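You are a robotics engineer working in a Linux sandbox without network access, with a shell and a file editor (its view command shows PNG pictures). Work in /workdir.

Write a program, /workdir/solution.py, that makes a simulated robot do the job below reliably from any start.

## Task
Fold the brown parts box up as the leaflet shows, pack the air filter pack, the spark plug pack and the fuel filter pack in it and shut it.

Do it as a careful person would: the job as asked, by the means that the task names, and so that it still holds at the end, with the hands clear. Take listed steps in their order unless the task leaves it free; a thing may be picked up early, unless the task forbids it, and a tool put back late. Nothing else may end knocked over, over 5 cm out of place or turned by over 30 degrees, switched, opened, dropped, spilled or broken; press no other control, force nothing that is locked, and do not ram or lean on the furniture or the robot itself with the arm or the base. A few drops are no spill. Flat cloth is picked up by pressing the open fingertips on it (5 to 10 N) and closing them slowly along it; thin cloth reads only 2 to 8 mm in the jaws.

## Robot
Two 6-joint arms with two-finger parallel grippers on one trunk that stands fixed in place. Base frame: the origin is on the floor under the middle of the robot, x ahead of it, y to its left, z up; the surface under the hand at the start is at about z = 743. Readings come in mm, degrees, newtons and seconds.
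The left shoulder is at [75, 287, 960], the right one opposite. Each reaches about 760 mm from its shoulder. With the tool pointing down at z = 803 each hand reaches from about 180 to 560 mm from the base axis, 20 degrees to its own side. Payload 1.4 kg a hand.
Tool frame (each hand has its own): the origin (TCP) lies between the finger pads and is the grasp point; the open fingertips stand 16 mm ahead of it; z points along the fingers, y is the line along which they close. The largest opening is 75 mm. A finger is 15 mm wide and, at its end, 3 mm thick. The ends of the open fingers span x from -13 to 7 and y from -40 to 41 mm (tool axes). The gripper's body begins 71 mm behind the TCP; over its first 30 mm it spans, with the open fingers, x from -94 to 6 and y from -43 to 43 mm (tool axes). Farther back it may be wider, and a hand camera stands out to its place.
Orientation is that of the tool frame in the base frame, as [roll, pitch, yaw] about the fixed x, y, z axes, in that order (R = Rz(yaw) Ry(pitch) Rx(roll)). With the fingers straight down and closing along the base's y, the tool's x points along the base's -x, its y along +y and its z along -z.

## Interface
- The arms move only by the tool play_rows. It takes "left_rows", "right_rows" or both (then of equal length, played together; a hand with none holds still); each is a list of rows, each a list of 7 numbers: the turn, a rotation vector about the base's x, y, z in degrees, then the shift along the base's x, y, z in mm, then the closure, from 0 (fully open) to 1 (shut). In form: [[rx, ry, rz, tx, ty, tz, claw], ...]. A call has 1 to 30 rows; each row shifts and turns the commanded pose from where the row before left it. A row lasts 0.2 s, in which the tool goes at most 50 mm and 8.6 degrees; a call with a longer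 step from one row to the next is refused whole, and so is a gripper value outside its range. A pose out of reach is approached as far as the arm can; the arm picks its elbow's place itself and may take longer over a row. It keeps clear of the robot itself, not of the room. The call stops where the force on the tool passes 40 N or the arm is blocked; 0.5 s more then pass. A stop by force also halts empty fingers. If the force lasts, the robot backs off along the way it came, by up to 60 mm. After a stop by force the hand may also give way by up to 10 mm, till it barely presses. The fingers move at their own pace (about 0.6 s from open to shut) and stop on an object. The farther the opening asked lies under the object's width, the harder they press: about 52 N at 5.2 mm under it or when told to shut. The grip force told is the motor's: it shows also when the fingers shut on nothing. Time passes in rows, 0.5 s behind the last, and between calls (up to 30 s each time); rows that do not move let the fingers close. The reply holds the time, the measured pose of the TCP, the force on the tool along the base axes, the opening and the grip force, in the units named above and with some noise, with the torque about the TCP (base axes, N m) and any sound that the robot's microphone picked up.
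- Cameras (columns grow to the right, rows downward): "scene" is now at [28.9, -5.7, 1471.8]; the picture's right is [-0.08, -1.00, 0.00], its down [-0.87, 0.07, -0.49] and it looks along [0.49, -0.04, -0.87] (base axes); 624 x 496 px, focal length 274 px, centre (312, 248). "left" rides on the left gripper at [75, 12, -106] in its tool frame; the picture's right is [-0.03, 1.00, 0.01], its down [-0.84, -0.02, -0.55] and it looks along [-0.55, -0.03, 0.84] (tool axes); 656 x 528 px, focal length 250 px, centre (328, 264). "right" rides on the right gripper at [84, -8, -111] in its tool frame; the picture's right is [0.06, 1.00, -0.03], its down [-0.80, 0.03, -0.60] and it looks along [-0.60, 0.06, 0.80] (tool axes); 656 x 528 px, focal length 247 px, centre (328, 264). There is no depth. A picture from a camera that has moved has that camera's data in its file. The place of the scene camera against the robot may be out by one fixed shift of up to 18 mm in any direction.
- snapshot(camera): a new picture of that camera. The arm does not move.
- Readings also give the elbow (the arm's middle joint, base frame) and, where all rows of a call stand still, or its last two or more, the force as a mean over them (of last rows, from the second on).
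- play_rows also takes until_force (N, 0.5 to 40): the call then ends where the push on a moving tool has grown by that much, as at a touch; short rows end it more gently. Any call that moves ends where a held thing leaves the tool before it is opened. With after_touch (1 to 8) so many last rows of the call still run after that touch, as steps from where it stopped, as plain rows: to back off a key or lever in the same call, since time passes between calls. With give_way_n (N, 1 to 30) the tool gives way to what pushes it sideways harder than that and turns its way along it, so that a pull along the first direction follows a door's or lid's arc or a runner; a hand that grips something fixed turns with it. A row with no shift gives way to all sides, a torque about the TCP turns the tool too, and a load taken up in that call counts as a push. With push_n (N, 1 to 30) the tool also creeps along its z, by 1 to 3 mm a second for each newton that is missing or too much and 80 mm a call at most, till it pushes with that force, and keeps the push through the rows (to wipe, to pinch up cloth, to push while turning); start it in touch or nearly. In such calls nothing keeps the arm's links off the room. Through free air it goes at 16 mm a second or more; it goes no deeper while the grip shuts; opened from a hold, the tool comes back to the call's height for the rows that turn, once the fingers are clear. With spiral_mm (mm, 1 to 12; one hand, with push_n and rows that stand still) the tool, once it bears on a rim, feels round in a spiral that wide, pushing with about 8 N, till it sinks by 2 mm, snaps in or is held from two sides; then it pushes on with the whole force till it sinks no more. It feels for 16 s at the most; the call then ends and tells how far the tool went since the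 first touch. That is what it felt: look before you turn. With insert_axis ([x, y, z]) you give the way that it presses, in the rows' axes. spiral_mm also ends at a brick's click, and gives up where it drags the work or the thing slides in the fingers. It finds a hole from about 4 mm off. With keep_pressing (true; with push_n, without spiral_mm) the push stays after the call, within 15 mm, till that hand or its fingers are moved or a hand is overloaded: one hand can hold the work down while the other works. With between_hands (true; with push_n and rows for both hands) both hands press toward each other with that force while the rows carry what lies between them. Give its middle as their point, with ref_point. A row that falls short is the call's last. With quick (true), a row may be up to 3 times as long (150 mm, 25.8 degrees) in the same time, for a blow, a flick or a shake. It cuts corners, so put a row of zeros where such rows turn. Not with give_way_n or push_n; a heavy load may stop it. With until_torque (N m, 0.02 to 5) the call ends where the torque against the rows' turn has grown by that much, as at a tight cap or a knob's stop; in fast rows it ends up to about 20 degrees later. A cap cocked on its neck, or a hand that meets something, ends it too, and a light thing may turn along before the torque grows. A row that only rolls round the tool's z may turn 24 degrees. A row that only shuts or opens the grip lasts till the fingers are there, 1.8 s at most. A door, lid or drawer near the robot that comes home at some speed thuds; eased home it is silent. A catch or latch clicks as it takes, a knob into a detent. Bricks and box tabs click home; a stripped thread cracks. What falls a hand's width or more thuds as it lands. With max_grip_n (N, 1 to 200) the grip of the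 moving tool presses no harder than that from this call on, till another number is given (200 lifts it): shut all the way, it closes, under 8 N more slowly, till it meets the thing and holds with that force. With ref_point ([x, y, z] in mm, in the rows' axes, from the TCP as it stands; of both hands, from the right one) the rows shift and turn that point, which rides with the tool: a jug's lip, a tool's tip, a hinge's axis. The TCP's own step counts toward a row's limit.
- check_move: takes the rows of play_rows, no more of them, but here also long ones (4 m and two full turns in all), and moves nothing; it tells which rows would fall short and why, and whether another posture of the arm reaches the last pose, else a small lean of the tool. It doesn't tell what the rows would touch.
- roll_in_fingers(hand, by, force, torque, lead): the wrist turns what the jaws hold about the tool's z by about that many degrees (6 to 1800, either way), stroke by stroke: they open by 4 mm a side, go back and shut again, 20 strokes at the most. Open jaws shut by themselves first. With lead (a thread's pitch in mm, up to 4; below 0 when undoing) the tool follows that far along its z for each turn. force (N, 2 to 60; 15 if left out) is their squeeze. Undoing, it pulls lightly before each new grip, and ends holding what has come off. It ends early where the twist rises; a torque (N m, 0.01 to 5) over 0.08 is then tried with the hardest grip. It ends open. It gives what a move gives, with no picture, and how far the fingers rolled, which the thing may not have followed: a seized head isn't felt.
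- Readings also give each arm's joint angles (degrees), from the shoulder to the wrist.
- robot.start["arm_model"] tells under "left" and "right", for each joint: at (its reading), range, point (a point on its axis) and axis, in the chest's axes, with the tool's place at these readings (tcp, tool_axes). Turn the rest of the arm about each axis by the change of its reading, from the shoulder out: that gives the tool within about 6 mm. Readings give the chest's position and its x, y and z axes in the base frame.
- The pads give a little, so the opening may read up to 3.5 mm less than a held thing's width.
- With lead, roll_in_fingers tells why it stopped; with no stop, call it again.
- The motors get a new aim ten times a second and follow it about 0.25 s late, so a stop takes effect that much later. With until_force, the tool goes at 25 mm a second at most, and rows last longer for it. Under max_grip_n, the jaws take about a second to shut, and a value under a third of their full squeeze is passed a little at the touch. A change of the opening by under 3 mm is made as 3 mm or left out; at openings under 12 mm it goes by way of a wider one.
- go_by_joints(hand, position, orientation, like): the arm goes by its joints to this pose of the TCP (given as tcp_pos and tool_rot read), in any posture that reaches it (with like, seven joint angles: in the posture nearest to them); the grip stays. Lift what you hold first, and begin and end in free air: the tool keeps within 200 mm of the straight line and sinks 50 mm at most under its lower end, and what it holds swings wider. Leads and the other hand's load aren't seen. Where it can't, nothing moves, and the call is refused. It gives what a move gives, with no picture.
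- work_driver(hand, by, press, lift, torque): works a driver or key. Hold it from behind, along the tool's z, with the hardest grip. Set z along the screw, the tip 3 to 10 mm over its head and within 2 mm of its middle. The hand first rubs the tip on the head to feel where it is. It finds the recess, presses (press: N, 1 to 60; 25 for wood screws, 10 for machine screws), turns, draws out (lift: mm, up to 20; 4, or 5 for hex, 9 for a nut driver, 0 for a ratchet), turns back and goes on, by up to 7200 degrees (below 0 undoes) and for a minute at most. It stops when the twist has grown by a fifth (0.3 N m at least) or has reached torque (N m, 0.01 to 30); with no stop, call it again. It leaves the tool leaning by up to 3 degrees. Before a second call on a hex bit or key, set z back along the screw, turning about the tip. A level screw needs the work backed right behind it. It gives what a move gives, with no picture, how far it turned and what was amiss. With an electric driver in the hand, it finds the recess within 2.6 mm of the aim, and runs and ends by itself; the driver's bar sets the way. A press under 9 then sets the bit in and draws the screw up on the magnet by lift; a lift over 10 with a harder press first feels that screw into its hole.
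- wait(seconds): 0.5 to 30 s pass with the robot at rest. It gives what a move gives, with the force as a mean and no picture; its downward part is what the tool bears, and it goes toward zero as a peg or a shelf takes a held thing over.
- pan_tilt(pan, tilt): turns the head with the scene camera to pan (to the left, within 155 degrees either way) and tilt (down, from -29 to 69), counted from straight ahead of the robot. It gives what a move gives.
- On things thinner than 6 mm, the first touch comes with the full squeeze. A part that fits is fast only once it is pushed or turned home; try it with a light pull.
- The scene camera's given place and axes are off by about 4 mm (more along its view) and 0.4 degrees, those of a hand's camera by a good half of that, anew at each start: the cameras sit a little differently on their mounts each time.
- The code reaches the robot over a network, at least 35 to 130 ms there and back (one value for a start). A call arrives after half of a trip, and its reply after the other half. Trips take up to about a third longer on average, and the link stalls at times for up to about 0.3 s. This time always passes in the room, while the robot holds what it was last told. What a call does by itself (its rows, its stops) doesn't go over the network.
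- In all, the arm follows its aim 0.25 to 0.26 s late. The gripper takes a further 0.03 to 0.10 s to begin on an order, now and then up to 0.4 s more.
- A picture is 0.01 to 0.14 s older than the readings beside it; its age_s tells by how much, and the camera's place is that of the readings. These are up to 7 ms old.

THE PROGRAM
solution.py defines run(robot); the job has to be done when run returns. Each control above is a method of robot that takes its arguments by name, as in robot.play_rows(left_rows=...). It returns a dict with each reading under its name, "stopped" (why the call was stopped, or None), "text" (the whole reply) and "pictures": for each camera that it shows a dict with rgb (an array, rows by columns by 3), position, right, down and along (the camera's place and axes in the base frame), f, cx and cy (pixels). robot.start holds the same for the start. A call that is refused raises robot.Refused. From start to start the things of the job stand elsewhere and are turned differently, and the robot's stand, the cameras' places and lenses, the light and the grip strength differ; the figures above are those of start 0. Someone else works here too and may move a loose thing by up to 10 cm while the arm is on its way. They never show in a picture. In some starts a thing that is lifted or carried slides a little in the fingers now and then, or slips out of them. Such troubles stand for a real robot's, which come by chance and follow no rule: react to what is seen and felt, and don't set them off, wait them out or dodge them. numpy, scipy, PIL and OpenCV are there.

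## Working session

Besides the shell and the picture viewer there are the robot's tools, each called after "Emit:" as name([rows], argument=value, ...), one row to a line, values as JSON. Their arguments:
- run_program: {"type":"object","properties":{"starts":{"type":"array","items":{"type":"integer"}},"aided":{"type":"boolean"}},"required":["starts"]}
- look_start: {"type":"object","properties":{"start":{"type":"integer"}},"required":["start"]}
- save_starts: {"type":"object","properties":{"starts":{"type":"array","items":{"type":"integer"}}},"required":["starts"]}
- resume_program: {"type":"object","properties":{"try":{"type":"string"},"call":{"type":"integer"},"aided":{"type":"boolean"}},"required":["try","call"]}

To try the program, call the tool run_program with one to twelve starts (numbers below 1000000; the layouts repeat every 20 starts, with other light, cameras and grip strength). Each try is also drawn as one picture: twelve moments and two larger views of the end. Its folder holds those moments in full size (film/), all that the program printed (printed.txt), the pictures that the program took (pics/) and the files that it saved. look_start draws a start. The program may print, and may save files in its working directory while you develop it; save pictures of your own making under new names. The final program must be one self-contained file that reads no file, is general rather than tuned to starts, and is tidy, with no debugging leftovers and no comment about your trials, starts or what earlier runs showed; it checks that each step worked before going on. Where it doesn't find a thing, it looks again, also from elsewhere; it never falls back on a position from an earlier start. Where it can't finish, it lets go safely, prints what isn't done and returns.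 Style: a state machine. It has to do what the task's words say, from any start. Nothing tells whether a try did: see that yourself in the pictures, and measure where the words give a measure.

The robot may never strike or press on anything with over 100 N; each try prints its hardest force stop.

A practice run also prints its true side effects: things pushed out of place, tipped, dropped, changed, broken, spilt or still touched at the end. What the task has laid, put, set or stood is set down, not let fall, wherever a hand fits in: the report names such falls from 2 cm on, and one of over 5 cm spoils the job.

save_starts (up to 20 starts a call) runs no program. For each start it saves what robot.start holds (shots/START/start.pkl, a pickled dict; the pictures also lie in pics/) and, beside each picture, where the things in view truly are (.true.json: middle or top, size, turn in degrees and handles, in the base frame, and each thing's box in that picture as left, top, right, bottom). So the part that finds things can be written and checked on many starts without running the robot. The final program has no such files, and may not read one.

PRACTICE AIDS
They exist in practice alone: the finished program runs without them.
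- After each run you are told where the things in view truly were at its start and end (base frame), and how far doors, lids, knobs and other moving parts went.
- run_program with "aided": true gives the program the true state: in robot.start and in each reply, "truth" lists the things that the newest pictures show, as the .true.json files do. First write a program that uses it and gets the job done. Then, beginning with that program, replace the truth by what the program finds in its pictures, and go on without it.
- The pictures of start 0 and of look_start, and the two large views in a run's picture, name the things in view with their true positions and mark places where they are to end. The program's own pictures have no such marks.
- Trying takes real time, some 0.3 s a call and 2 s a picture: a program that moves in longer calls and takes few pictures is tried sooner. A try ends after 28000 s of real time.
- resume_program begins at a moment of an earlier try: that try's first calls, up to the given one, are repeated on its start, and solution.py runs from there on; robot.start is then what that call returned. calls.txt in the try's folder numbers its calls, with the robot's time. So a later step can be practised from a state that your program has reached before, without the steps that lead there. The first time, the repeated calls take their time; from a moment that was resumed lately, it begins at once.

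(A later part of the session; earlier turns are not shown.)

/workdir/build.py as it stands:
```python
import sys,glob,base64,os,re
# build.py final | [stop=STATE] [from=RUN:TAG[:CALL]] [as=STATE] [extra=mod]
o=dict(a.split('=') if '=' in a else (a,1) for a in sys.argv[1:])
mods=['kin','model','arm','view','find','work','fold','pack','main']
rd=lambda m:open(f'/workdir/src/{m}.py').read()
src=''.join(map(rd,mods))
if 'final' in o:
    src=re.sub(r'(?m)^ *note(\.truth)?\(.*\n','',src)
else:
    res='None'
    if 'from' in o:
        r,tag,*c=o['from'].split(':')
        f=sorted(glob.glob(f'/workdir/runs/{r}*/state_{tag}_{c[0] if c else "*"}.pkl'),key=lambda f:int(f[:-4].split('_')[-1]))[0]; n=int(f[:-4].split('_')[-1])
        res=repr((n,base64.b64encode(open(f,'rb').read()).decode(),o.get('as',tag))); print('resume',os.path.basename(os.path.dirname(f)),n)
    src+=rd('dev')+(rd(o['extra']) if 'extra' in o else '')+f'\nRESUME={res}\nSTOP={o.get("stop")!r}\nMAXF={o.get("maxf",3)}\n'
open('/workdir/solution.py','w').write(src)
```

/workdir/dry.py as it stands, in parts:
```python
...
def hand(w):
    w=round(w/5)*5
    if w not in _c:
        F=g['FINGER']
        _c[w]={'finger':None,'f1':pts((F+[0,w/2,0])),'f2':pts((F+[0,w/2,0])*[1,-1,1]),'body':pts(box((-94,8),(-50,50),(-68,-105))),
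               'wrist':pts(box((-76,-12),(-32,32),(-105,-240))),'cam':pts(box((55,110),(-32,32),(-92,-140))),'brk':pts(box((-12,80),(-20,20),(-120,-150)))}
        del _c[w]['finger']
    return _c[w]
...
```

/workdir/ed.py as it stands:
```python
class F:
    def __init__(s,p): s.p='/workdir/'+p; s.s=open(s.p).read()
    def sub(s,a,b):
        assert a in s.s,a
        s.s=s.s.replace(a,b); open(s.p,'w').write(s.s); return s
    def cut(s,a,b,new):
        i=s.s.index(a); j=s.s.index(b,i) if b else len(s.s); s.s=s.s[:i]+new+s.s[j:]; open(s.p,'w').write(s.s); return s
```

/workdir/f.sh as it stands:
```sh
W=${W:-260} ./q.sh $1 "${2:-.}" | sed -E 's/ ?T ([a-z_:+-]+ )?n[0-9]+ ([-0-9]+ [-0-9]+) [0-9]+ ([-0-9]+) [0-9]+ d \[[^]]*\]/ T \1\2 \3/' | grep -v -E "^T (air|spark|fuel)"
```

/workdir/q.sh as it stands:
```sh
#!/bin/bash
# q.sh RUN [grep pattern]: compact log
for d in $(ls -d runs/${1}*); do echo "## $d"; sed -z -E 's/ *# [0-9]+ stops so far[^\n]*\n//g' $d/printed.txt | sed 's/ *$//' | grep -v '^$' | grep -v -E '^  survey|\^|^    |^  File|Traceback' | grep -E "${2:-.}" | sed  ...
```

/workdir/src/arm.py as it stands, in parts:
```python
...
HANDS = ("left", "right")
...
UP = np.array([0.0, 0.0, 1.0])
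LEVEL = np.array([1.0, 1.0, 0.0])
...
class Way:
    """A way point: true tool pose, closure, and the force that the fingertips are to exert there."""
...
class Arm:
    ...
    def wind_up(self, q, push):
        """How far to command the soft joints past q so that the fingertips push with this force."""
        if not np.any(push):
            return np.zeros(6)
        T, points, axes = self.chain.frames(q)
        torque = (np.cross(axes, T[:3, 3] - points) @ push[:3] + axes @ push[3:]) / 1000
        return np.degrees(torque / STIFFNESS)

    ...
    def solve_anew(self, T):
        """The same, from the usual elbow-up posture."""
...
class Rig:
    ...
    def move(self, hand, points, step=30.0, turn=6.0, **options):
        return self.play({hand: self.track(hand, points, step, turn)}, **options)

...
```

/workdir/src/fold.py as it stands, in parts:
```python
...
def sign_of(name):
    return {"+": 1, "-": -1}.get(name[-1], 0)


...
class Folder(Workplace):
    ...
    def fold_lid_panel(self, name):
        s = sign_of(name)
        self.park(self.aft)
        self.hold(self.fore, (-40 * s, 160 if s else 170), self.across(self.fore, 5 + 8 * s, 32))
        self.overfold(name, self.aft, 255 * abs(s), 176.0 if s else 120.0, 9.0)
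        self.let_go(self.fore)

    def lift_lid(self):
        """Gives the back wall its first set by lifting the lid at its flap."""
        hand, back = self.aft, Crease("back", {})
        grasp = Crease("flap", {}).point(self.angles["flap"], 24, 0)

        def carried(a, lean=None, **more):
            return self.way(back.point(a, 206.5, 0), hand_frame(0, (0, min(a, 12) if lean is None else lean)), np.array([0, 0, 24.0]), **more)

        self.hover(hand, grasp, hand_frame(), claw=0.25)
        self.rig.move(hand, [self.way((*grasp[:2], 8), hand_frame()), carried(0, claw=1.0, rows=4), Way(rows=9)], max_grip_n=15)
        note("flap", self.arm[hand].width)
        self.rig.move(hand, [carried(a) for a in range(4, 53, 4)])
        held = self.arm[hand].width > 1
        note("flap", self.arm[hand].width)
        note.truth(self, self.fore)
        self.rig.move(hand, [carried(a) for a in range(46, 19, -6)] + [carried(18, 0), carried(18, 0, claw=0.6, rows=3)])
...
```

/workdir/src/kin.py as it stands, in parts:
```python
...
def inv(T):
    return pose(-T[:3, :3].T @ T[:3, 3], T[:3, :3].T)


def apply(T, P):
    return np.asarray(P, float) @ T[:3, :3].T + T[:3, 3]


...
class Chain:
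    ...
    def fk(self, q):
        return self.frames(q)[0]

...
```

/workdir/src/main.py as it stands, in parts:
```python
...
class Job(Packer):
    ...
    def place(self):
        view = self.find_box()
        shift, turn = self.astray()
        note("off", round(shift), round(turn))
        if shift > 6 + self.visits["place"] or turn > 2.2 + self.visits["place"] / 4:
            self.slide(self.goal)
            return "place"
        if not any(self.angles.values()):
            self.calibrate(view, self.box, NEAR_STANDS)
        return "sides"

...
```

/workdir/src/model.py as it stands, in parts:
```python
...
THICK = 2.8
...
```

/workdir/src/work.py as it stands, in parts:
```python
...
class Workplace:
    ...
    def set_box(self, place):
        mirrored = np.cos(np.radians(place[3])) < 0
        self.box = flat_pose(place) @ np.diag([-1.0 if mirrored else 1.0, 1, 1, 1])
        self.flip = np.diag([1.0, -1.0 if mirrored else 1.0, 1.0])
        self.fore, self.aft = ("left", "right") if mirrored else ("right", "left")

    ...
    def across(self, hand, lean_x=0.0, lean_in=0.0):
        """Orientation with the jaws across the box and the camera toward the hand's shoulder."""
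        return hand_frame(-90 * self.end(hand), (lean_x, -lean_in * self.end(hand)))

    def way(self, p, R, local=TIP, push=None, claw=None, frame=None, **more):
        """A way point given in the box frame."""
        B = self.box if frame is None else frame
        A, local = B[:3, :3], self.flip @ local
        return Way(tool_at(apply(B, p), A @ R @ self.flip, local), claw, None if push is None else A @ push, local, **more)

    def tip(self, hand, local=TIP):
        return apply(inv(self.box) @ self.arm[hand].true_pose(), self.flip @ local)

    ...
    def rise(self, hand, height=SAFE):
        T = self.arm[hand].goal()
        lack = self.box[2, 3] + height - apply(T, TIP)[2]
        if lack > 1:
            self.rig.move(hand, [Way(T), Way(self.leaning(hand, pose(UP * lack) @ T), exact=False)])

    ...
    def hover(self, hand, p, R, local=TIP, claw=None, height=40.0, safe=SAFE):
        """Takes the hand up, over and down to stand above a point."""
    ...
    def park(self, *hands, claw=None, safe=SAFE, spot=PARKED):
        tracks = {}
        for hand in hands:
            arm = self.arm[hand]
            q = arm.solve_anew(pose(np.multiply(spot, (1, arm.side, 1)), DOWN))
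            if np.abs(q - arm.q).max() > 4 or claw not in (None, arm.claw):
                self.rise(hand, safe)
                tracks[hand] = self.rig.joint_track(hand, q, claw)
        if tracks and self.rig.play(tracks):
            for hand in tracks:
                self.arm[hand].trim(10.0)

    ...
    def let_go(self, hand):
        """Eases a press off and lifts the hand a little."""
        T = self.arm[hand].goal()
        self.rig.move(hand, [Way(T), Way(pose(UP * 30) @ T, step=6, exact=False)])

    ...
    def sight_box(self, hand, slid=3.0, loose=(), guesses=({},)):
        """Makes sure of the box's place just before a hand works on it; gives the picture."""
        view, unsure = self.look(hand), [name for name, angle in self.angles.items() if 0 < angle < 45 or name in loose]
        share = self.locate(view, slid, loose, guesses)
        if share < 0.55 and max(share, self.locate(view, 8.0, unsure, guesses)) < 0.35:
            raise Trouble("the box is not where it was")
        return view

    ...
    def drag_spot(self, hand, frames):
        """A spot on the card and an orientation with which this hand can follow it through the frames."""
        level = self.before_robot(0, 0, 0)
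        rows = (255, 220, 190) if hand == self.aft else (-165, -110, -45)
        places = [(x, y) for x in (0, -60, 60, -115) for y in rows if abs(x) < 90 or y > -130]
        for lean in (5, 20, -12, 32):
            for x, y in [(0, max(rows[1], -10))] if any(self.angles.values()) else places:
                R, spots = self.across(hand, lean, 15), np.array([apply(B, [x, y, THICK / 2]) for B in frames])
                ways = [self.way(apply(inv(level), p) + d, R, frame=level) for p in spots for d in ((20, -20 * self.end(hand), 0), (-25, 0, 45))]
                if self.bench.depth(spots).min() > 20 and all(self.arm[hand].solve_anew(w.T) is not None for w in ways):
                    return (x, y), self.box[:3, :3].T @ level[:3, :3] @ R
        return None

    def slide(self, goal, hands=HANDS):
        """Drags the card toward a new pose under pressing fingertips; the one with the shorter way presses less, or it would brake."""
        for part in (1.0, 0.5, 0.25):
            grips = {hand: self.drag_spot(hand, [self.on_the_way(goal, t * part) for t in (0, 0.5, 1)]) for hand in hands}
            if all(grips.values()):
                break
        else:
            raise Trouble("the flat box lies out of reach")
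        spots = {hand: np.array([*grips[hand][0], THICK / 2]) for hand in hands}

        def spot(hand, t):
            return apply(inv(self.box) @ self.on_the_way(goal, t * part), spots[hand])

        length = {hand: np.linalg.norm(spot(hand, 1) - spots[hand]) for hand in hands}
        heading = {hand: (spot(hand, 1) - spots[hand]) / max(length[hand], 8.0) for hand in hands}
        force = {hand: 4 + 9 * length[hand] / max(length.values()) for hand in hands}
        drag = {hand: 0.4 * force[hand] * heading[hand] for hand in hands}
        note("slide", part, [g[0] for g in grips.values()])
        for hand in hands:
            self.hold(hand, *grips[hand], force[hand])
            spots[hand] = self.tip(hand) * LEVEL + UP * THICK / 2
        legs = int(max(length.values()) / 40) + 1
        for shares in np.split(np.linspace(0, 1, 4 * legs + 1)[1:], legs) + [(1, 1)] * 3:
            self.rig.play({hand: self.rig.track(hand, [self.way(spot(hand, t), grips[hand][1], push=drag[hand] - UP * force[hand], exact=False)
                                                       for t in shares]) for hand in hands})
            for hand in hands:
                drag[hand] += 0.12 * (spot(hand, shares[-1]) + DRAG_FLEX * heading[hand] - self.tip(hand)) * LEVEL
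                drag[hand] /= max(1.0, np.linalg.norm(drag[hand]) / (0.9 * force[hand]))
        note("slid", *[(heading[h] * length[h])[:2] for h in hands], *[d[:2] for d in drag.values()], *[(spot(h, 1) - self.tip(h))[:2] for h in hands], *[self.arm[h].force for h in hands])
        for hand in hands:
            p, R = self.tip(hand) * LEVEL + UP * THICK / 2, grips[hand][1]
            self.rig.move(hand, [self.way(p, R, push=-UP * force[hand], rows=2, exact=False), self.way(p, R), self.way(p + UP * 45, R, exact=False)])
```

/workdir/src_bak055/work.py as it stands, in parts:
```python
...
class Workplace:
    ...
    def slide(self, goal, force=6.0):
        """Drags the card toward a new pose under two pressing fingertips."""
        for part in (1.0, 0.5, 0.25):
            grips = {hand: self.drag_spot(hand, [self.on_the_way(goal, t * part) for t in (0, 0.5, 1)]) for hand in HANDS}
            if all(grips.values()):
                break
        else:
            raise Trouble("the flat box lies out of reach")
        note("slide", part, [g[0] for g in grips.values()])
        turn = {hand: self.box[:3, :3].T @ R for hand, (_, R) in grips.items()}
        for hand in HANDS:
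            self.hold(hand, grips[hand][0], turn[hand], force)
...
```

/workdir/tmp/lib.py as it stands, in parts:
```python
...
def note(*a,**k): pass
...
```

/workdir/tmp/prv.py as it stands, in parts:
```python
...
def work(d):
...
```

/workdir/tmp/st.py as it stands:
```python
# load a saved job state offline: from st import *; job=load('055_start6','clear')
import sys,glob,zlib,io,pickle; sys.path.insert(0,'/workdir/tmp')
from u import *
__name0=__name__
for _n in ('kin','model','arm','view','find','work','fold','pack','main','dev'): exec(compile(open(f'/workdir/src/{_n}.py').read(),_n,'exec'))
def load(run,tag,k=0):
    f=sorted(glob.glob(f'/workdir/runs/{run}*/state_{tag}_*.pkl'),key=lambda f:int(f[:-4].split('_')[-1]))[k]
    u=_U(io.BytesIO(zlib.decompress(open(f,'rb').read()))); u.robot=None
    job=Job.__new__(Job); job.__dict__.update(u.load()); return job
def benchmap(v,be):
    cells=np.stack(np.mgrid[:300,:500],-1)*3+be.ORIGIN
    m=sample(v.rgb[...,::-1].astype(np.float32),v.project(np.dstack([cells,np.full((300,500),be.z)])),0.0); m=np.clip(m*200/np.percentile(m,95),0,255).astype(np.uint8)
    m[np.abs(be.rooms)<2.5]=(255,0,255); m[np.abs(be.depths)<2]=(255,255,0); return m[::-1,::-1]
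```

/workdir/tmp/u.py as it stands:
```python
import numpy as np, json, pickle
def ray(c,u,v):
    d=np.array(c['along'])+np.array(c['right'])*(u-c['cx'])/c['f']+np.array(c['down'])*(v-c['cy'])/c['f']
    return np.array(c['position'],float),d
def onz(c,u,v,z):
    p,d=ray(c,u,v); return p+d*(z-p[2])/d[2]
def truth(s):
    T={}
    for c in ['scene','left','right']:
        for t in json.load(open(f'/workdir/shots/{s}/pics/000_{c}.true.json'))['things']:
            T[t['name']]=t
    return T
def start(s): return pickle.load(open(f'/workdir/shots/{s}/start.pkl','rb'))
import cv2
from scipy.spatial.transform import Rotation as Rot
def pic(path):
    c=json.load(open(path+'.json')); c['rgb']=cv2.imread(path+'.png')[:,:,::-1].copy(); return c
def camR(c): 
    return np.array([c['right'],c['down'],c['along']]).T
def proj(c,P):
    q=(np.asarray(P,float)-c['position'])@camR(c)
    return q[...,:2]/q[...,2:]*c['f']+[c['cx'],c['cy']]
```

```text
truly, at the start (base frame, mm): brown parts box middle [394.0, -10.0, 742.0], turned 3.0 degrees; air filter pack middle [302.0, -405.0, 753.0], turned -97.0 degrees; brown parts box inside top [394.0, -8.0, 744.0], turned 3.0 degrees; spark plug pack middle [470.0, -269.0, 753.0], turned -16.0 degrees; fuel filter pack middle [348.0, 380.0, 753.0], turned -24.0 degrees; brown parts box left back ear middle [265.0, 91.0, 742.0], turned to 0.0 degrees (shut 90.0, open 0.0); brown parts box left side middle [271.0, -16.0, 742.0], turned to 0.0 degrees (shut 90.0, open 0.0); brown parts box left front ear middle [277.0, -124.0, 742.0], turned to -0.0 degrees (shut 90.0, open 0.0); brown parts box back wall middle [388.0, 98.0, 742.0], turned to -0.0 degrees (shut 90.0, open 0.0); brown parts box left lid wing middle [270.0, 198.0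, 742.0], turned to 0.0 degrees (shut 90.0, open 0.0); brown parts box wall top middle [402.0, -148.0, 742.0], turned to -0.0 degrees (shut 90.0, open 0.0); brown parts box front wall middle [400.0, -118.0, 742.0], turned to -0.0 degrees (shut 90.0, open 0.0); brown parts box inner wall middle [403.0, -177.0, 742.0], turned to -0.0 degrees (shut 90.0, open 0.0); brown parts box lid middle [382.0, 201.0, 742.0], turned to 0.0 degrees (shut 90.0, open 0.0); brown parts box right back ear middle [511.0, 105.0, 742.0], turned to 0.0 degrees (shut 90.0, open 0.0); brown parts box right front ear middle [523.0, -110.0, 742.0], turned to -0.0 degrees (shut 90.0, open 0.0)
truly, at the end (base frame, mm): brown parts box wall top middle [392.0, -185.0, 796.0], turned to 89.2 degrees (shut 90.0, open 0.0); brown parts box front wall middle [392.0, -189.0, 769.0], turned to 89.5 degrees (shut 90.0, open 0.0); brown parts box inner wall middle [392.0, -182.0, 770.0], turned to 90.0 degrees (shut 90.0, open 0.0); brown parts box lid flap middle [392.0, -177.0, 770.0], turned to 86.5 degrees (shut 90.0, open 0.0); brown parts box left side middle [295.0, -107.0, 769.0], turned to 89.5 degrees (shut 90.0, open 0.0); brown parts box left lid wing middle [304.0, -103.0, 774.0], turned to 102.0 degrees (shut 90.0, open 0.0); brown parts box lid middle [392.0, -100.0, 794.0], turned to 93.3 degrees (shut 90.0, open 0.0); brown parts box right lid wing middle [480.0, -103.0, 774.0], turned to 102.0 degrees (shut 90.0, open 0.0); brown parts box right side middle [489.0, -107.0, 769.0], turned to 89.5 degrees (shut 90.0, open 0.0)
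truly, parts that move: brown parts box left back ear turns from 90 (shut) to 0 (open) degrees: 0 at the start, -18.6 to 165.9 on the way, 89.5 at the end; brown parts box left side turns from 90 (shut) to 0 (open) degrees: 0 at the start, 0 to 143.3 on the way, 89.5 at the end; brown parts box left front ear turns from 90 (shut) to 0 (open) degrees: -0 at the start, -18.7 to 160.5 on the way, 89.6 at the end; brown parts box back wall turns from 90 (shut) to 0 (open) degrees: -0 at the start, -0.6 to 90.5 on the way, 87.7 at the end; brown parts box left lid wing turns from 90 (shut) to 0 (open) degrees: 0 at the start, 0 to 172 on the way, 102 at the end; brown parts box wall top turns from 90 (shut) to 0 (open) degrees: -0 at the start, -0.7 to 97.3 on the way, 89.2 at the end; brown parts box front wall turns from 90 (shut) to 0 (open) degrees: -0 at the start, -0.1 to 90.5 on the way, 89.5 at the end; brown parts box inner wall turns from 90 (shut) to 0 (open) degrees: -0 at the start, -0 to 109.4 on the way, 90 at the end

start 95: the program ran to its end; ended at 1137 s after 769 calls; force stops 0; side effects: none; picture: runs/083_start95/film.png
truly, at the start (base frame, mm): brown parts box middle [437.0, 137.0, 741.0], turned -156.0 degrees; air filter pack middle [510.0, -293.0, 751.0], turned -103.0 degrees; brown parts box inside top [438.0, 136.0, 742.0], turned -156.0 degrees; spark plug pack middle [555.0, 339.0, 751.0], turned 97.0 degrees; fuel filter pack middle [357.0, -277.0, 751.0], turned 117.0 degrees; brown parts box right front ear middle [281.0, 186.0, 741.0], turned to -0.0 degrees (shut 90.0, open 0.0); brown parts box right side middle [325.0, 87.0, 741.0], turned to 0.0 degrees (shut 90.0, open 0.0); brown parts box front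 wall middle [393.0, 236.0, 741.0], turned to -0.0 degrees (shut 90.0, open 0.0); brown parts box wall top middle [381.0, 264.0, 741.0], turned to -0.0 degrees (shut 90.0, open 0.0); brown parts box inner wall middle [369.0, 290.0, 741.0], turned to -0.0 degrees (shut 90.0, open 0.0); brown parts box right back ear middle [368.0, -11.0, 741.0], turned to 0.0 degrees (shut 90.0, open 0.0); brown parts box back wall middle [481.0, 38.0, 741.0], turned to -0.0 degrees (shut 90.0, open 0.0); brown parts box left front ear middle [506.0, 285.0, 741.0], turned to -0.0 degrees (shut 90.0, open 0.0); brown parts box left side middle [550.0, 187.0, 741.0], turned to 0.0 degrees (shut 90.0, open 0.0); brown parts box right lid wing middle [421.0, -105.0, 741.0], turned to 0.0 degrees (shut 90.0, open 0.0); brown parts box left back ear middle [593.0, 89.0, 741.0], turned to 0.0 degrees (shut 90.0, open 0.0)
truly, at the end (base frame, mm): brown parts box middle [411.0, 99.0, 741.0], turned -177.0 degrees; brown parts box wall top middle [407.0, 177.0, 794.0], turned to 88.8 degrees (shut 90.0, open 0.0); brown parts box front wall middle [406.0, 181.0, 767.0], turned to 89.5 degrees (shut 90.0, open 0.0); brown parts box inner wall middle [407.0, 173.0, 768.0], turned to 90.5 degrees (shut 90.0, open 0.0); brown parts box lid flap middle [407.0, 169.0, 766.0], turned to 86.0 degrees (shut 90.0, open 0.0); brown parts box right side middle [314.0, 93.0, 767.0], turned to 89.6 degrees (shut 90.0, open 0.0); brown parts box right lid wing middle [323.0, 90.0, 771.0], turned to 101.8 degrees (shut 90.0, open 0.0); brown parts box lid middle [411.0, 92.0, 791.0], turned to 93.9 degrees (shut 90.0, open 0.0); brown parts box left side middle [507.0, 104.0, 767.0], turned to 89.6 degrees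 (shut 90.0, open 0.0)
truly, parts that move: brown parts box right front ear turns from 90 (shut) to 0 (open) degrees: -0 at the start, -18.1 to 157.2 on the way, 89.6 at the end; brown parts box right side turns from 90 (shut) to 0 (open) degrees: 0 at the start, 0 to 143 on the way, 89.6 at the end; brown parts box front wall turns from 90 (shut) to 0 (open) degrees: -0 at the start, -0 to 90.5 on the way, 89.5 at the end; brown parts box wall top turns from 90 (shut) to 0 (open) degrees: -0 at the start, -0.1 to 97.2 on the way, 88.8 at the end; brown parts box inner wall turns from 90 (shut) to 0 (open) degrees: -0 at the start, -0 to 110 on the way, 90.5 at the end; brown parts box right back ear turns from 90 (shut) to 0 (open) degrees: 0 at the start, -18.1 to 164.7 on the way, 90 at the end; brown parts box back wall turns from 90 (shut) to 0 (open) degrees: -0 at the start, -0.5 to 90.5 on the way, 88.1 at the end; brown parts box left front ear turns from 90 (shut) to 0 (open) degrees: -0 at the start, -15.6 to 158.7 on the way, 89.6 at the end
```

```bash
cd /workdir; cp -r src src_bak083; W=130 ./q.sh 083 '##|Trouble|[0-9] stopped|Error|trimmed|FINAL' | grep -v 'FINAL done' | tr '\n' ';' | sed 's/## runs/\n/g'; echo; ./f.sh 083_start79 'goal|==|off|slid|Trouble|T end' | cut -c1-200
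```

```text
/083_start72; pry 0 65.8 # 143 stopped in row 6 (right hand): the force on the tool passed its limit at 40 N (the readings are from after the s;!! Trouble ears 283 the ear bear+ has stuck at 64 degrees g fold_ear;!! Trouble pack 487 the air is not between the fingers box_pack move_pack pick;
/083_start73;
/083_start74;
/083_start75;!! Trouble clear 76 the fuel is not between the fingers move_pack pick;
/083_start76; trimmed left;
/083_start77;!! Trouble clear 35 the spark is not between the fingers move_pack pick; trimmed right;
/083_start79;FINAL place side-=0 bear-=0 fear-=0 wing-=0 back=0 front=-0 rim=-0 inner=0 lid=0 side+=0 fear+=0 bear+=0 flap=0 wing+=0;
/083_start80;!! Trouble pack 425 a finger has landed on the air box_pack move_pack pick;
/083_start81; # 131 stopped in row 3 (right hand): the force on the tool passed its limit at 40 N (the readings are from after the stop); ;
/083_start83;
/083_start94;
/083_start95;!! Trouble clear 76 the fuel is not between the fingers move_pack pick;
## runs/083_start79
== survey call 0 t 0.0
 goal [404 -95] -5.989039784224798
 T end 452 -132 -39
== clear call 23 t 31.6
 T end 452 -132 -39
== clear call 45 t 61.7
 T end 452 -132 -39
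== clear call 67 t 92.5
 T end 452 -132 -39
== place call 68 t 92.5
 off 78 34
 slide 1.0 [(-60, 220), (0, -165)]
 slid [-168.5 -66.3] [36.2 32.8] [-6.8 -4 ] [1.6 2.4] [6.4 0.7] [-4.5 -1.4] [5.8 -0.4 13.4] [-0.5 0 1.9]
 T end 408 -100 -13
== place call 87 t 123.9
 off 8 8
 slide 1.0 [(0, 255), (0, -165)]
 slid [-34.2 4.6] [26.3 9 ] [-8.8 1.2] [0.9 -0.5] [0.5 0.2] [-16.7 -8.1] [4.8 -2.1 12.1] [2.2 0.7 4.7]
 T end 401 -94 -10
== place call 105 t 155.2
 off 9 5
 slide 1.0 [(0, 255), (0, -165)]
 slid [-9.4 2.6] [25.7 4.1] [-5.8 1.6] [0.3 -0.5] [0.2 0.4] [-21 -5.3] [2.5 -2 8.6] [3.9 0.4 3.3]
 T end 397 -93 -10
== place call 123 t 186.2
 off 13 4
 slide 1.0 [(0, 255), (0, -165)]
 slid [-1.5 0.9] [27.7 3 ] [-2.3 1.1] [-0.1 -0.2] [-1.1 0.1] [-23.6 -3.8] [2.2 -0.5 4.2] [3.9 1.8 3.6]
 T end 397 -93 -9
== place call 141 t 217.2
 off 13 4
 slide 1.0 [(0, 255), (0, -165)]
 slid [-1.1 0.7] [27.6 2.9] [-1.9 1.2] [0.7 -0.5] [-0.4 0.5] [-20 -4.3] [-0.2 -1.9 5.3] [1.7 0.6 3.7]
 T end 395 -92 -10
== place call 159 t 248.1
 off 15 4
 slide 1.0 [(0, 255), (0, -165)]
 slid [-0.5 0.4] [30.2 2.7] [-1.2 1 ] [-0.6 -0.8] [-0.6 0.6] [-25.9 -4.3] [2 -0.8 4.3] [5.1 1.2 5.3]
 T end 393 -92 -10
== place call 177 t 278.5
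 off 17 5
 slide 1.0 [(0, 255), (0, -165)]
 slid [-0.3 0.4] [33 3.1] [-0.8 1 ] [0.1 -0.2] [-0.5 0.1] [-21.1 -2.4] [0.8 -1.6 3.5] [3.4 0.6 4 ]
 T end 390 -92 -11
== place call 195 t 309.3
 off 20 5
 slide 1.0 [(0, 255), (0, -165)]
 slid [-0.2 0.4] [38.5 3.5] [-0.6 1.1] [0.8 0.2] [-0.2 0.7] [-20.6 -1.6] [-0.2 -0.8 4.1] [0.8 0.7 4.5]
 T end 391 -91 -10
```

```bash
cd /workdir && ./f.sh 083_start79 'hold|calib' | cut -c1-150; echo; for r in 082 083; do W=200 ./q.sh $r '##|==|hold' | awk '/^##/{printf "\n%s ",$2} /==/{st=$2} /hold/&&st=="place"{print}' | sed -E 's/ hold (l|r)[a-z]* \[[^ ]+ [^ ]+ ([^] ]+) ?\] \[[^ ]+ [^ ]+ ([^] ]+) ?\]/\1 \2 \3;/' | tr '\n' ' ' | sed 's/runs\//\n/g' | cut -c1-200; done
```

```text
## runs/083_start79
 calibrate left 2 [0.3 -0.1 0 -0.5 1.3 -2.7] [-4.6 1.3 2.3 -0 -0.3 0 ] [455.1 -128.9 732.1 -39.3]
 calibrate right 2 [-1 1.1 -0.5 4.1 -0.3 0.2] [-1.5 0 5.2 0.2 -0 0 ] [443.6 -134.3 733.1 -40.2]
 hold left [-1.1 -0 -0.5] [1.1 0.4 15.4]
 hold right [0.5 -1 -0.9] [0.8 0.3 3.6]
 hold left [-2 3.1 -1 ] [-0.9 1.1 13.4]
 hold right [-1.9 -2.2 -2.2] [0.9 0.2 7 ]
 hold left [-1.3 2.4 -0.3] [1 -0.5 6.4]
 hold right [-3.8 -1.7 -2.7] [0.9 0.8 8.7]
 hold left [-0.4 0.8 -0.2] [1.2 -0.9 4.6]
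 hold right [-2.4 -0.1 -2.6] [0.6 0 9.3]
 hold left [-1.5 2 0 ] [-0.6 -0.5 3.1]
 hold right [-2.9 -1.5 -2.5] [1.1 0.5 11.3]
 hold left [-2 0.7 0.1] [0.3 -1 2.8]
 hold right [-4.5 -1.6 -2.1] [1.6 -1.3 6.9]
 hold left [-2 1.1 0 ] [0.4 0.4 3.1]
 hold right [-5 -1.9 -2.6] [-0.8 0.1 11.2]
 hold left [-1.7 1.3 -0.1] [-2.4 0.2 3.7]
 hold right [-5.4 -1.2 -2.1] [0.3 -0.5 9.3]

 
082_start61 l -0.5 11.9; r -2.2 8; l -0.5 4.9; r -2.7 12.8; l -0.4 4.8; r -2.6 10.9; l -0.2 4.2; r -2.3 9.2; l -0.3 3.9; r -2.5 10.2; l -0.2 3.1; r -2.5 8.8;  
082_start62 l -3.5 7.3; r -2.9 9.3; l -4.3 10.2; r -3.4 10.2;  
082_start63  
082_start64 l 0.6 6.6; r -3 10.3; l 0.9 4.5; r -2.8 11.2;  
082_start65 l -2.2 11.9; r -0.4 13.2; l -1.4 11.3; r -1 12.1;  
082_start66 l -3.9 13.8; r -1.8 11.4; l -4.3 12.1; r -3.6 11.7;  
082_start67 l -0.9 8.8; r -0.8 13.3; l -1 11.8; r -1.6 12.4;  
082_start68 l -4.1 7.7; r -3 13; l -4.3 7.7; r -3.4 10;  
082_start69 l -2.9 8.2; r -1.1 13.7; l -2.4 7.4; r -2.2 12.1; l -1.7 5.4; r -2.1 11.5;  
082_start70 l 2 15.3; r -2.7 3.2; l 0.1 12.9; r -2.5 3.9;  
082_start71 l -2.3 6; r -1.3 15.4; l -2.2 7.1; r -1.6 12.8;  
082_start78 l 0.2 13.6; r 0.2 10.2; l -0.6 12.8; r -0.3 7.1; l -0.6 12.8; r -0.7 7.2; 
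 
083_start72 l -0.7 8.7; r -1.1 11.6; l -2 9.8; r -1.9 11.7;  
083_start73 l 1.9 14.9; r -1.2 7.6; l -0.7 16; r -1.7 10;  
083_start74 l -2.2 11.2; r -2.5 10.5; l -2.4 11.9; r -2.9 10.7;  
083_start75 l -1.2 8.3; r -1 14; l -1.2 6.5; r -0.7 12.7;  
083_start76 l -1.9 11.9; r -1.2 9; l -1.9 13.3; r -1.3 6.3;  
083_start77 l -0.7 5.2; r -3.2 13.8; l -1.1 12.5; r -3.2 11.7;  
083_start79 l -0.5 15.4; r -0.9 3.6; l -1 13.4; r -2.2 7; l -0.3 6.4; r -2.7 8.7; l -0.2 4.6; r -2.6 9.3; l 0 3.1; r -2.5 11.3; l 0.1 2.8; r -2.1 6.9; l 0 3.1; r -2.6 11.2; l -0.1 3.7; r -2.1 9.3;  
083_start80 l -1.4 12.1; r -2.1 10;  
083_start81 l -0.3 12.7; r 1.5 13.9; l -1.5 11.7; r 1.9 14.2;  
083_start83 l -1.5 13.1; r -0.8 11.2; l -2.3 10.9; r -1.4 11.7;  
083_start94 l -2.1 10.3; r -1.5 12; l -1.9 11.4; r -1.9 11.8;  
083_start95 l -0.7 5.7; r -0.5 13.9; l -1.4 7.7; r -0.7 10.3; 
```

```bash
cd /workdir && python3 - <<'E'
from ed import F
f=F('src/work.py')
f.sub("def slide(self, goal, hands=HANDS):","def slide(self, goal, press):")
f.sub("""        for part in (1.0, 0.5, 0.25):
            grips""","""        for part in (1.0, 0.5, 0.25):
            grips""")
i=f.s.index("    def slide(self"); f.s=f.s[:i]+f.s[i:].replace(" in hands"," in HANDS"); open(f.p,'w').write(f.s)
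f.sub("force = {hand: 4 + 9 * length[hand]","force = {hand: 4 + (press - 4) * length[hand]")
f.sub("drag = {hand: 0.4 * force[hand] * heading[hand] for hand in HANDS}","drag = {hand: (0.38 - 0.1 * heading[hand][0]) * force[hand] * heading[hand] for hand in HANDS}")
f.sub("""            spots[hand] = self.tip(hand) * LEVEL + UP * THICK / 2
""","""            spots[hand] = self.tip(hand)
""")
f.sub("""                drag[hand] /= max(1.0""","""                note("", hand[0], (spot(hand, shares[-1]) - self.tip(hand))[:2], self.arm[hand].force[2], end="")
                drag[hand] /= max(1.0""")
F('src/main.py').sub("self.slide(self.goal)","self.slide(self.goal, min(11 + 2 * self.visits[\"place\"], 22))")
E
python3 build.py from=083_start79:place:87 stop=sides
```

```text
resume 083_start79 87
```

Emit:
resume_program(try="083_start79", call=87, aided=true)

```text
start 79: the program ran to its end; ended at 238 s after 70 calls; force stops 0; side effects: none; picture: runs/084_start79/film.png
truly, at the start (base frame, mm): brown parts box middle [452.0, -132.0, 732.0], turned -39.0 degrees; air filter pack middle [517.0, 266.0, 741.0], turned -61.0 degrees; brown parts box inside top [453.0, -130.0, 733.0], turned -39.0 degrees; spark plug pack middle [562.0, -314.0, 743.0], turned 72.0 degrees; fuel filter pack middle [436.0, -462.0, 743.0], turned -67.0 degrees; brown parts box left side middle [356.0, -54.0, 732.0], turned to 0.0 degrees (shut 90.0, open 0.0); brown parts box left back ear middle [424.0, 29.0, 732.0], turned to 0.0 degrees (shut 90.0, open 0.0); brown parts box left front ear middle [289.0, -138.0, 732.0], turned to -0.0 degrees (shut 90.0, open 0.0); brown parts box left lid wing middle [499.0, 106.0, 732.0], turned to 0.0 degrees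 (shut 90.0, open 0.0); brown parts box back wall middle [520.0, -48.0, 732.0], turned to -0.0 degrees (shut 90.0, open 0.0); brown parts box front wall middle [384.0, -216.0, 732.0], turned to -0.0 degrees (shut 90.0, open 0.0); brown parts box wall top middle [365.0, -239.0, 732.0], turned to -0.0 degrees (shut 90.0, open 0.0); brown parts box inner wall middle [346.0, -262.0, 732.0], turned to -0.0 degrees (shut 90.0, open 0.0); brown parts box lid middle [585.0, 32.0, 732.0], turned to 0.0 degrees (shut 90.0, open 0.0); brown parts box right side middle [548.0, -209.0, 732.0], turned to 0.0 degrees (shut 90.0, open 0.0); brown parts box right front ear middle [480.0, -293.0, 732.0], turned to -0.0 degrees (shut 90.0, open 0.0)
truly, at the end (base frame, mm): brown parts box middle [410.0, -93.0, 732.0], turned -6.0 degrees; air filter pack middle [485.0, 349.0, 741.0], turned 1.0 degrees; brown parts box inside top [410.0, -91.0, 733.0], turned -6.0 degrees; spark plug pack middle [414.0, -368.0, 743.0], turned 1.0 degrees; fuel filter pack middle [436.0, -462.0, 743.0], turned -67.0 degrees; brown parts box inner wall middle [391.0, -259.0, 732.0], turned to 0.0 degrees (shut 90.0, open 0.0); brown parts box wall top middle [394.0, -230.0, 732.0], turned to -0.0 degrees (shut 90.0, open 0.0); brown parts box left front ear middle [275.0, -186.0, 732.0], turned to 0.0 degrees (shut 90.0, open 0.0); brown parts box front wall middle [398.0, -200.0, 732.0], turned to -0.0 degrees (shut 90.0, open 0.0); brown parts box lid flap middle [445.0, 215.0, 732.0], turned to 0.0 degrees (shut 90.0, open 0.0); brown parts box left lid wing middle [322.0, 133.0, 732.0], turned to 0.1 degrees (shut 90.0, open 0.0); brown parts box right front ear middle [520.0, -213.0, 732.0],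 turned to 0.0 degrees (shut 90.0, open 0.0); brown parts box left side middle [287.0, -79.0, 732.0], turned to 0.0 degrees (shut 90.0, open 0.0); brown parts box lid middle [434.0, 117.0, 732.0], turned to 0.0 degrees (shut 90.0, open 0.0)
truly, parts that move: brown parts box left side turns from 90 (shut) to 0 (open) degrees: 0 at the start, 0 to 0 on the way, 0 at the end; brown parts box left back ear turns from 90 (shut) to 0 (open) degrees: 0 at the start, 0 to 0 on the way, 0 at the end; brown parts box left front ear turns from 90 (shut) to 0 (open) degrees: -0 at the start, -0 to -0 on the way, 0 at the end; brown parts box left lid wing turns from 90 (shut) to 0 (open) degrees: 0 at the start, 0 to 0.1 on the way, 0.1 at the end; brown parts box back wall turns from 90 (shut) to 0 (open) degrees: -0 at the start, -0 to -0 on the way, 0 at the end; brown parts box front wall turns from 90 (shut) to 0 (open) degrees: -0 at the start, -0 to -0 on the way, -0 at the end; brown parts box wall top turns from 90 (shut) to 0 (open) degrees: -0 at the start, -0.1 to -0 on the way, -0 at the end; brown parts box inner wall turns from 90 (shut) to 0 (open) degrees: -0 at the start, -0 to 0.1 on the way, 0 at the end
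```

```bash
cd /workdir && W=400 ./f.sh 084 'goal|==|off|slid|Trouble|T end|hold' | cut -c1-330
```

```text
## runs/084_start79
== place call 87 t 123.9
 off 8 8
 slide 1.0 [(0, 255), (0, -165)]
 hold left [-2.5 1.9 -1.3] [-0.2 0.8 12.9]
 hold right [-2.5 -2.1 -2.9] [1.2 -0.2 11.1]
 l [-15 1.4] 12.1 r [23.1 7.5] 14.9 l [-6.3 0.1] 14.9 r [18.9 5.9] 12.1 l [0.3 -0.6] 17.2 r [-37.7 -14.3] 1.4 l [2.1 -0.5] 16.1 r [-28.8 -10.8] 4.7 slid [-34.2 4.6] [26.3 9 ] [-10.8 1.2] [1.9 0.2] [2.1 -0.5] [-28.8 -10.8] [7.2 -3.2 16.1] [0.1 0.8 4.7]
 T end 401 -94 -10
== place call 105 t 154.9
 off 9 5
 slide 1.0 [(0, 255), (0, -165)]
 hold left [-2.1 2.6 -0.7] [0.5 0.2 7.2]
 hold right [-4.8 -2.9 -3.6] [0.1 0.8 16 ]
 l [-6.1 1.2] 9.0 r [21.1 3 ] 20.0 l [-5.9 1.3] 8.7 r [20.1 3.4] 17.9 l [-0.1 -0.4] 10.2 r [4.1 1 ] 16.2 l [1.9 -1.6] 10.5 r [-39.6 -7.8] 1.6 slid [-8.9 2.2] [24.2 3.5] [-6.7 1.4] [6.8 0.8] [1.9 -1.6] [-39.6 -7.8] [4.4 -2.1 10.5] [-3 0.3 1.6]
 T end 410 -93 -6
== place call 123 t 185.9
 off 2 1
 T end 410 -93 -6
```

```bash
cd /workdir; python3 - <<'E'
import glob,re,numpy as np
for f in sorted(glob.glob('runs/079*/printed.txt')+glob.glob('runs/08[23]*/printed.txt')):
    out=[]; offs=[]
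    for l in open(f):
        if l.startswith('  off'): offs.append('/'.join(l.split()[1:]))
        if l.startswith('  slid ['):
            v=[np.array(x.split(),float) for x in re.findall(r'\[([^\]]*)\]',l)]
            k=int(np.hypot(*v[1])>np.hypot(*v[0])); h=v[k]/np.hypot(*v[k])
            out.append('%s%+.1f:%.2f(%.0f)'%('lr'[k],h[0],-v[6+k][:2]@h/v[6+k][2],v[4+k]@h))
    print(f[14:16],' '.join(out[:4]),'|',' '.join(offs))
E
```

```text
41 l+1.0:0.43(-3) l+1.0:-0.31(-20) r+1.0:0.47(-24) | 76/2 21/1 11/0 1/1
43 l+0.2:0.39(-8) l+0.2:0.44(-2) | 200/2 39/0 7/0
44 r-1.0:0.41(-3) r-1.0:0.39(-3) | 24/12 6/3 2/1
45 l-0.6:0.33(-4) r+1.0:-0.28(-25) r+1.0:-0.91(-31) | 101/28 10/6 5/3 1/2
46 l+0.4:0.43(-5) l+0.4:0.38(-8) | 205/18 57/3 8/0
47 l+0.7:0.37(-6) l+0.5:0.48(-5) | 122/5 17/0 1/0
48 r+0.7:0.15(-6) r+0.8:-0.17(-26) | 90/16 19/4 8/2
49 r-0.9:0.80(-5) r-1.0:0.27(-4) r-1.0:0.48(-0) | 231/21 65/13 12/3 4/2
53 l+0.9:0.51(-4) l+0.9:0.49(-5) | 105/25 11/4 2/1
56 l-0.8:0.42(-3) l-1.0:0.56(0) | 49/24 3/4 2/3
58 l-0.8:0.49(-5) l-1.0:0.48(-1) l-1.0:0.56(-1) | 110/39 34/13 10/4 5/2
60 l+0.9:-0.75(-28) | 20/10 1/2
61 l+1.0:0.38(-5) r+1.0:-0.52(-25) r+1.0:-1.04(-24) r+1.0:-0.69(-25) | 78/2 19/3 16/3 14/3 15/3 14/3 12/3
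62 l+0.6:0.23(-9) l+0.6:0.40(-8) | 165/11 56/0 5/1
63  | 
64 r-1.0:0.47(-2) r-1.0:0.37(-4) | 24/12 8/3 3/1
65 l-0.6:0.44(-3) r+0.9:0.63(-7) | 100/28 10/5 8/0
66 l+0.4:0.42(-14) l+0.3:0.69(-5) | 226/20 34/1 3/0
67 l+0.7:0.17(-11) l+0.6:0.26(-12) | 123/6 21/1 3/0
68 r+0.6:-0.05(-2) r+0.8:-0.25(-17) | 101/16 29/6 3/0
69 r-0.9:0.53(-9) r-1.0:0.40(-6) r-1.0:0.45(0) | 230/21 67/14 11/4 5/2
70 l-1.0:0.34(-5) l-1.0:0.51(-1) | 122/32 23/6 5/2
71 r+1.0:0.23(-8) r+1.0:0.22(-20) | 46/15 7/4 1/2
78 l-0.6:0.34(-3) l-1.0:0.52(-1) l-1.0:0.43(1) | 98/35 22/10 4/4 5/1
72 l+0.6:0.27(-8) r-0.8:0.39(-4) | 89/16 11/3 2/1
73 l+0.9:0.39(-4) l+0.9:0.44(-7) | 106/25 13/5 1/1
74 r-0.2:0.32(-4) r-0.5:0.51(-1) | 81/3 15/1 4/1
75 r-1.0:0.41(-3) r-1.0:0.44(-3) | 70/24 7/4 1/2
76 l-0.8:0.46(-4) l-1.0:0.50(2) | 49/24 3/3 1/2
77 r-0.9:0.19(-7) r-1.0:0.43(-1) | 113/52 3/11 5/2
79 l-0.9:0.39(-6) l-1.0:0.42(-0) r+1.0:-1.19(-22) r+1.0:-1.13(-24) | 78/34 8/8 9/5 13/4 13/4 15/4 17/5 20/5
80 l+0.9:-0.15(-19) | 26/12 6/1
81 l+1.0:0.64(-6) r+1.0:-0.41(-27) | 75/2 16/0 5/0
83 l+0.2:0.32(-9) l+0.2:0.46(-2) | 200/2 36/0 6/0
94 r-0.2:0.38(-3) r-0.4:0.57(-3) | 81/3 13/1 2/0
95 r-1.0:0.40(-3) r-1.0:0.46(-2) | 68/24 6/4 1/1
```

```bash
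cd /workdir/tmp; cat > k.py <<'E'
from st import *
job=load('083_start79','place',1); job.set_box([396,-85,740,0])
for hand,xy in (('right',(0,-165)),('left',(0,255))):
  for lean in (-25,-15,-5,5,20):
    a=job.arm[hand]; w=job.way((*xy,1.4),job.across(hand,lean,15)); q=a.solve_anew(w.T)
    if q is None: print(hand,lean,'no'); continue
    C=[]
    for F in np.eye(3):
        push=np.r_[F,np.cross(w.T[:3,:3]@w.at,F)]; C.append(apply(a.chain.fk(q+a.wind_up(q,push)),w.at)-apply(a.chain.fk(q),w.at))
    K=np.linalg.inv(np.array(C))
    # lag d along heading: lateral force K@d, downward force -K_z.d
    print(hand,lean,*['%s %.3f'%(n,(h@K@h+0.45*(K@h)[2])) for n,h in (('+x',np.eye(3)[0]),('-x',-np.eye(3)[0]),('+y',np.eye(3)[1]),('-y',-np.eye(3)[1]))],'Kxx %.2f Kzx %.2f Kyy %.2f Kzy %.2f Kzz %.2f'%(K[0,0],K[2,0],K[1,1],K[2,1],K[2,2]))
E
python3 k.py
```

```text
right -25 +x 0.143 -x 0.131 +y 0.189 -y 0.199 Kxx 0.14 Kzx 0.01 Kyy 0.19 Kzy -0.01 Kzz 0.43
right -15 +x 0.107 -x 0.154 +y 0.185 -y 0.203 Kxx 0.13 Kzx -0.05 Kyy 0.19 Kzy -0.02 Kzz 0.53
right -5 +x 0.088 -x 0.228 +y 0.180 -y 0.208 Kxx 0.16 Kzx -0.16 Kyy 0.19 Kzy -0.03 Kzz 0.68
right 5 +x 0.098 -x 0.395 +y 0.173 -y 0.217 Kxx 0.25 Kzx -0.33 Kyy 0.19 Kzy -0.05 Kzz 0.91
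right 20 +x 0.256 -x 1.028 +y 0.159 -y 0.235 Kxx 0.64 Kzx -0.86 Kyy 0.20 Kzy -0.09 Kzz 1.50
left -25 +x 0.168 -x 0.136 +y 0.208 -y 0.182 Kxx 0.15 Kzx 0.04 Kyy 0.19 Kzy 0.03 Kzz 0.39
left -15 +x 0.126 -x 0.141 +y 0.214 -y 0.175 Kxx 0.13 Kzx -0.02 Kyy 0.19 Kzy 0.04 Kzz 0.48
left -5 +x 0.099 -x 0.186 +y 0.222 -y 0.166 Kxx 0.14 Kzx -0.10 Kyy 0.19 Kzy 0.06 Kzz 0.61
left 5 +x 0.092 -x 0.296 +y 0.233 -y 0.155 Kxx 0.19 Kzx -0.23 Kyy 0.19 Kzy 0.09 Kzz 0.79
left 20 +x 0.170 -x 0.709 +y 0.253 -y 0.133 Kxx 0.44 Kzx -0.60 Kyy 0.19 Kzy 0.13 Kzz 1.23
```

```bash
cd /workdir && python3 - <<'E'
from ed import F
f=F('src/work.py')
f.sub("for lean in (5, 20, -12, 32):","for lean in (20, 5, -12, 32):")
f.sub("(0.38 - 0.1 * heading[hand][0]) * force","0.42 * force")
f.sub("drag[hand] += 0.12 *","drag[hand] += 0.09 *")
E
python3 build.py from=083_start79:place:87 stop=sides
```

```text
resume 083_start79 87
```

Emit:
resume_program(try="083_start79", call=87, aided=true)

```text
start 79: the program ran to its end; ended at 208 s after 52 calls; force stops 0; side effects: none; picture: runs/085_start79/film.png
truly, at the start (base frame, mm): brown parts box middle [452.0, -132.0, 732.0], turned -39.0 degrees; air filter pack middle [517.0, 266.0, 741.0], turned -61.0 degrees; brown parts box inside top [453.0, -130.0, 733.0], turned -39.0 degrees; spark plug pack middle [562.0, -314.0, 743.0], turned 72.0 degrees; fuel filter pack middle [436.0, -462.0, 743.0], turned -67.0 degrees; brown parts box left side middle [356.0, -54.0, 732.0], turned to 0.0 degrees (shut 90.0, open 0.0); brown parts box left back ear middle [424.0, 29.0, 732.0], turned to 0.0 degrees (shut 90.0, open 0.0); brown parts box left front ear middle [289.0, -138.0, 732.0], turned to -0.0 degrees (shut 90.0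, open 0.0); brown parts box left lid wing middle [499.0, 106.0, 732.0], turned to 0.0 degrees (shut 90.0, open 0.0); brown parts box back wall middle [520.0, -48.0, 732.0], turned to -0.0 degrees (shut 90.0, open 0.0); brown parts box front wall middle [384.0, -216.0, 732.0], turned to -0.0 degrees (shut 90.0, open 0.0); brown parts box wall top middle [365.0, -239.0, 732.0], turned to -0.0 degrees (shut 90.0, open 0.0); brown parts box inner wall middle [346.0, -262.0, 732.0], turned to -0.0 degrees (shut 90.0, open 0.0); brown parts box lid middle [585.0, 32.0, 732.0], turned to 0.0 degrees (shut 90.0, open 0.0); brown parts box right side middle [548.0, -209.0, 732.0], turned to 0.0 degrees (shut 90.0, open 0.0); brown parts box right front ear middle [480.0, -293.0, 732.0], turned to -0.0 degrees (shut 90.0, open 0.0)
truly, at the end (base frame, mm): brown parts box middle [411.0, -94.0, 732.0], turned -8.0 degrees; air filter pack middle [485.0, 349.0, 741.0], turned 1.0 degrees; brown parts box inside top [411.0, -93.0, 733.0], turned -8.0 degrees; spark plug pack middle [414.0, -368.0, 743.0], turned 1.0 degrees; fuel filter pack middle [436.0, -462.0, 743.0], turned -67.0 degrees; brown parts box inner wall middle [388.0, -260.0, 732.0], turned to 0.0 degrees (shut 90.0, open 0.0); brown parts box wall top middle [392.0, -231.0, 732.0], turned to -0.0 degrees (shut 90.0, open 0.0); brown parts box left front ear middle [274.0, -184.0, 732.0], turned to 0.0 degrees (shut 90.0, open 0.0); brown parts box front wall middle [396.0, -202.0, 732.0], turned to -0.0 degrees (shut 90.0, open 0.0); brown parts box lid flap middle [453.0, 213.0, 732.0], turned to 0.0 degrees (shut 90.0, open 0.0); brown parts box left lid wing middle [328.0, 134.0, 732.0], turned to 0.1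 degrees (shut 90.0, open 0.0); brown parts box right front ear middle [518.0, -217.0, 732.0], turned to 0.0 degrees (shut 90.0, open 0.0); brown parts box left side middle [289.0, -78.0, 732.0], turned to 0.0 degrees (shut 90.0, open 0.0); brown parts box lid middle [439.0, 115.0, 732.0], turned to 0.0 degrees (shut 90.0, open 0.0)
truly, parts that move: brown parts box left side turns from 90 (shut) to 0 (open) degrees: 0 at the start, 0 to 0 on the way, 0 at the end; brown parts box left back ear turns from 90 (shut) to 0 (open) degrees: 0 at the start, 0 to 0 on the way, 0 at the end; brown parts box left front ear turns from 90 (shut) to 0 (open) degrees: -0 at the start, -0 to -0 on the way, 0 at the end; brown parts box left lid wing turns from 90 (shut) to 0 (open) degrees: 0 at the start, 0 to 0.1 on the way, 0.1 at the end; brown parts box back wall turns from 90 (shut) to 0 (open) degrees: -0 at the start, -0 to -0 on the way, 0 at the end; brown parts box front wall turns from 90 (shut) to 0 (open) degrees: -0 at the start, -0 to -0 on the way, -0 at the end; brown parts box wall top turns from 90 (shut) to 0 (open) degrees: -0 at the start, -0.1 to -0 on the way, -0 at the end; brown parts box inner wall turns from 90 (shut) to 0 (open) degrees: -0 at the start, -0 to 0.1 on the way, 0 at the end
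```

```bash
cd /workdir && W=400 ./f.sh 085 'goal|==|off|slid|Trouble|T end|hold' | cut -c1-330
```

```text
## runs/085_start79
== place call 87 t 123.9
 off 8 8
 slide 1.0 [(0, 255), (0, -165)]
 hold left [-4.9 1.1 -2.3] [-2.3 1.7 16 ]
 hold right [-2.3 -0.7 -1.3] [-1.2 1.1 14.2]
 l [-5.5 -1 ] 10.5 r [13.7 4.1] 20.9 l [-4.9 -1.4] 12.9 r [12.5 4.3] 20.7 l [-2.1 -1.7] 14.6 r [6.1 1.8] 13.4 l [0.6 -2.7] 15.1 r [-10.6 -4.6] 2.6 slid [-34.2 4.6] [26.4 9 ] [-8.4 0.4] [8.1 2.6] [0.6 -2.7] [-10.6 -4.6] [4.4 -1.9 15.1] [-1.1 0.1 2.6]
 T end 411 -94 -8
== place call 105 t 155.1
 off 2 3
 T end 411 -94 -8
```

```bash
cd /workdir && python3 - <<'E'
from ed import F
f=F('src/work.py')
f.sub("""                note("", hand[0], (spot(hand, shares[-1]) - self.tip(hand))[:2], self.arm[hand].force[2], end="")
""","")
f=F('src/fold.py')
f.sub("""176.0 if s else 120.0, 9.0)
        self.let_go(self.fore)
""","""176.0 if s else 120.0, 9.0)
        if s:
            self.square_wing(name)
        self.let_go(self.fore)

    def square_wing(self, name):
        \"\"\"Looks how a wing has come to rest, and nudges it upright if it leans in over the lid.\"\"\"
        hand, s = self.aft, sign_of(name)
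        R, inside = self.across(hand, 8 * s, 26), np.array([62 * s, 235, 38])
        self.hover(hand, inside, R, claw=1.0)
        for reach in (83, 86, 89):
            self.sight_box(hand, 5.0, [name], [{name: 80.0}, {name: 100.0}])
            note.truth(self, hand)
            if self.angles[name] < 96:
                break
            self.rig.move(hand, [self.way(p, R, step=8, rows=2) for p in (inside, (reach * s, 235, 38), (reach * s, 235, 38), inside, inside + UP * 40)] + [Way(rows=1)])
        self.rise(hand)
""")
E
python3 build.py from=083_start74:wings stop=back
```

```text
resume 083_start74 482
```

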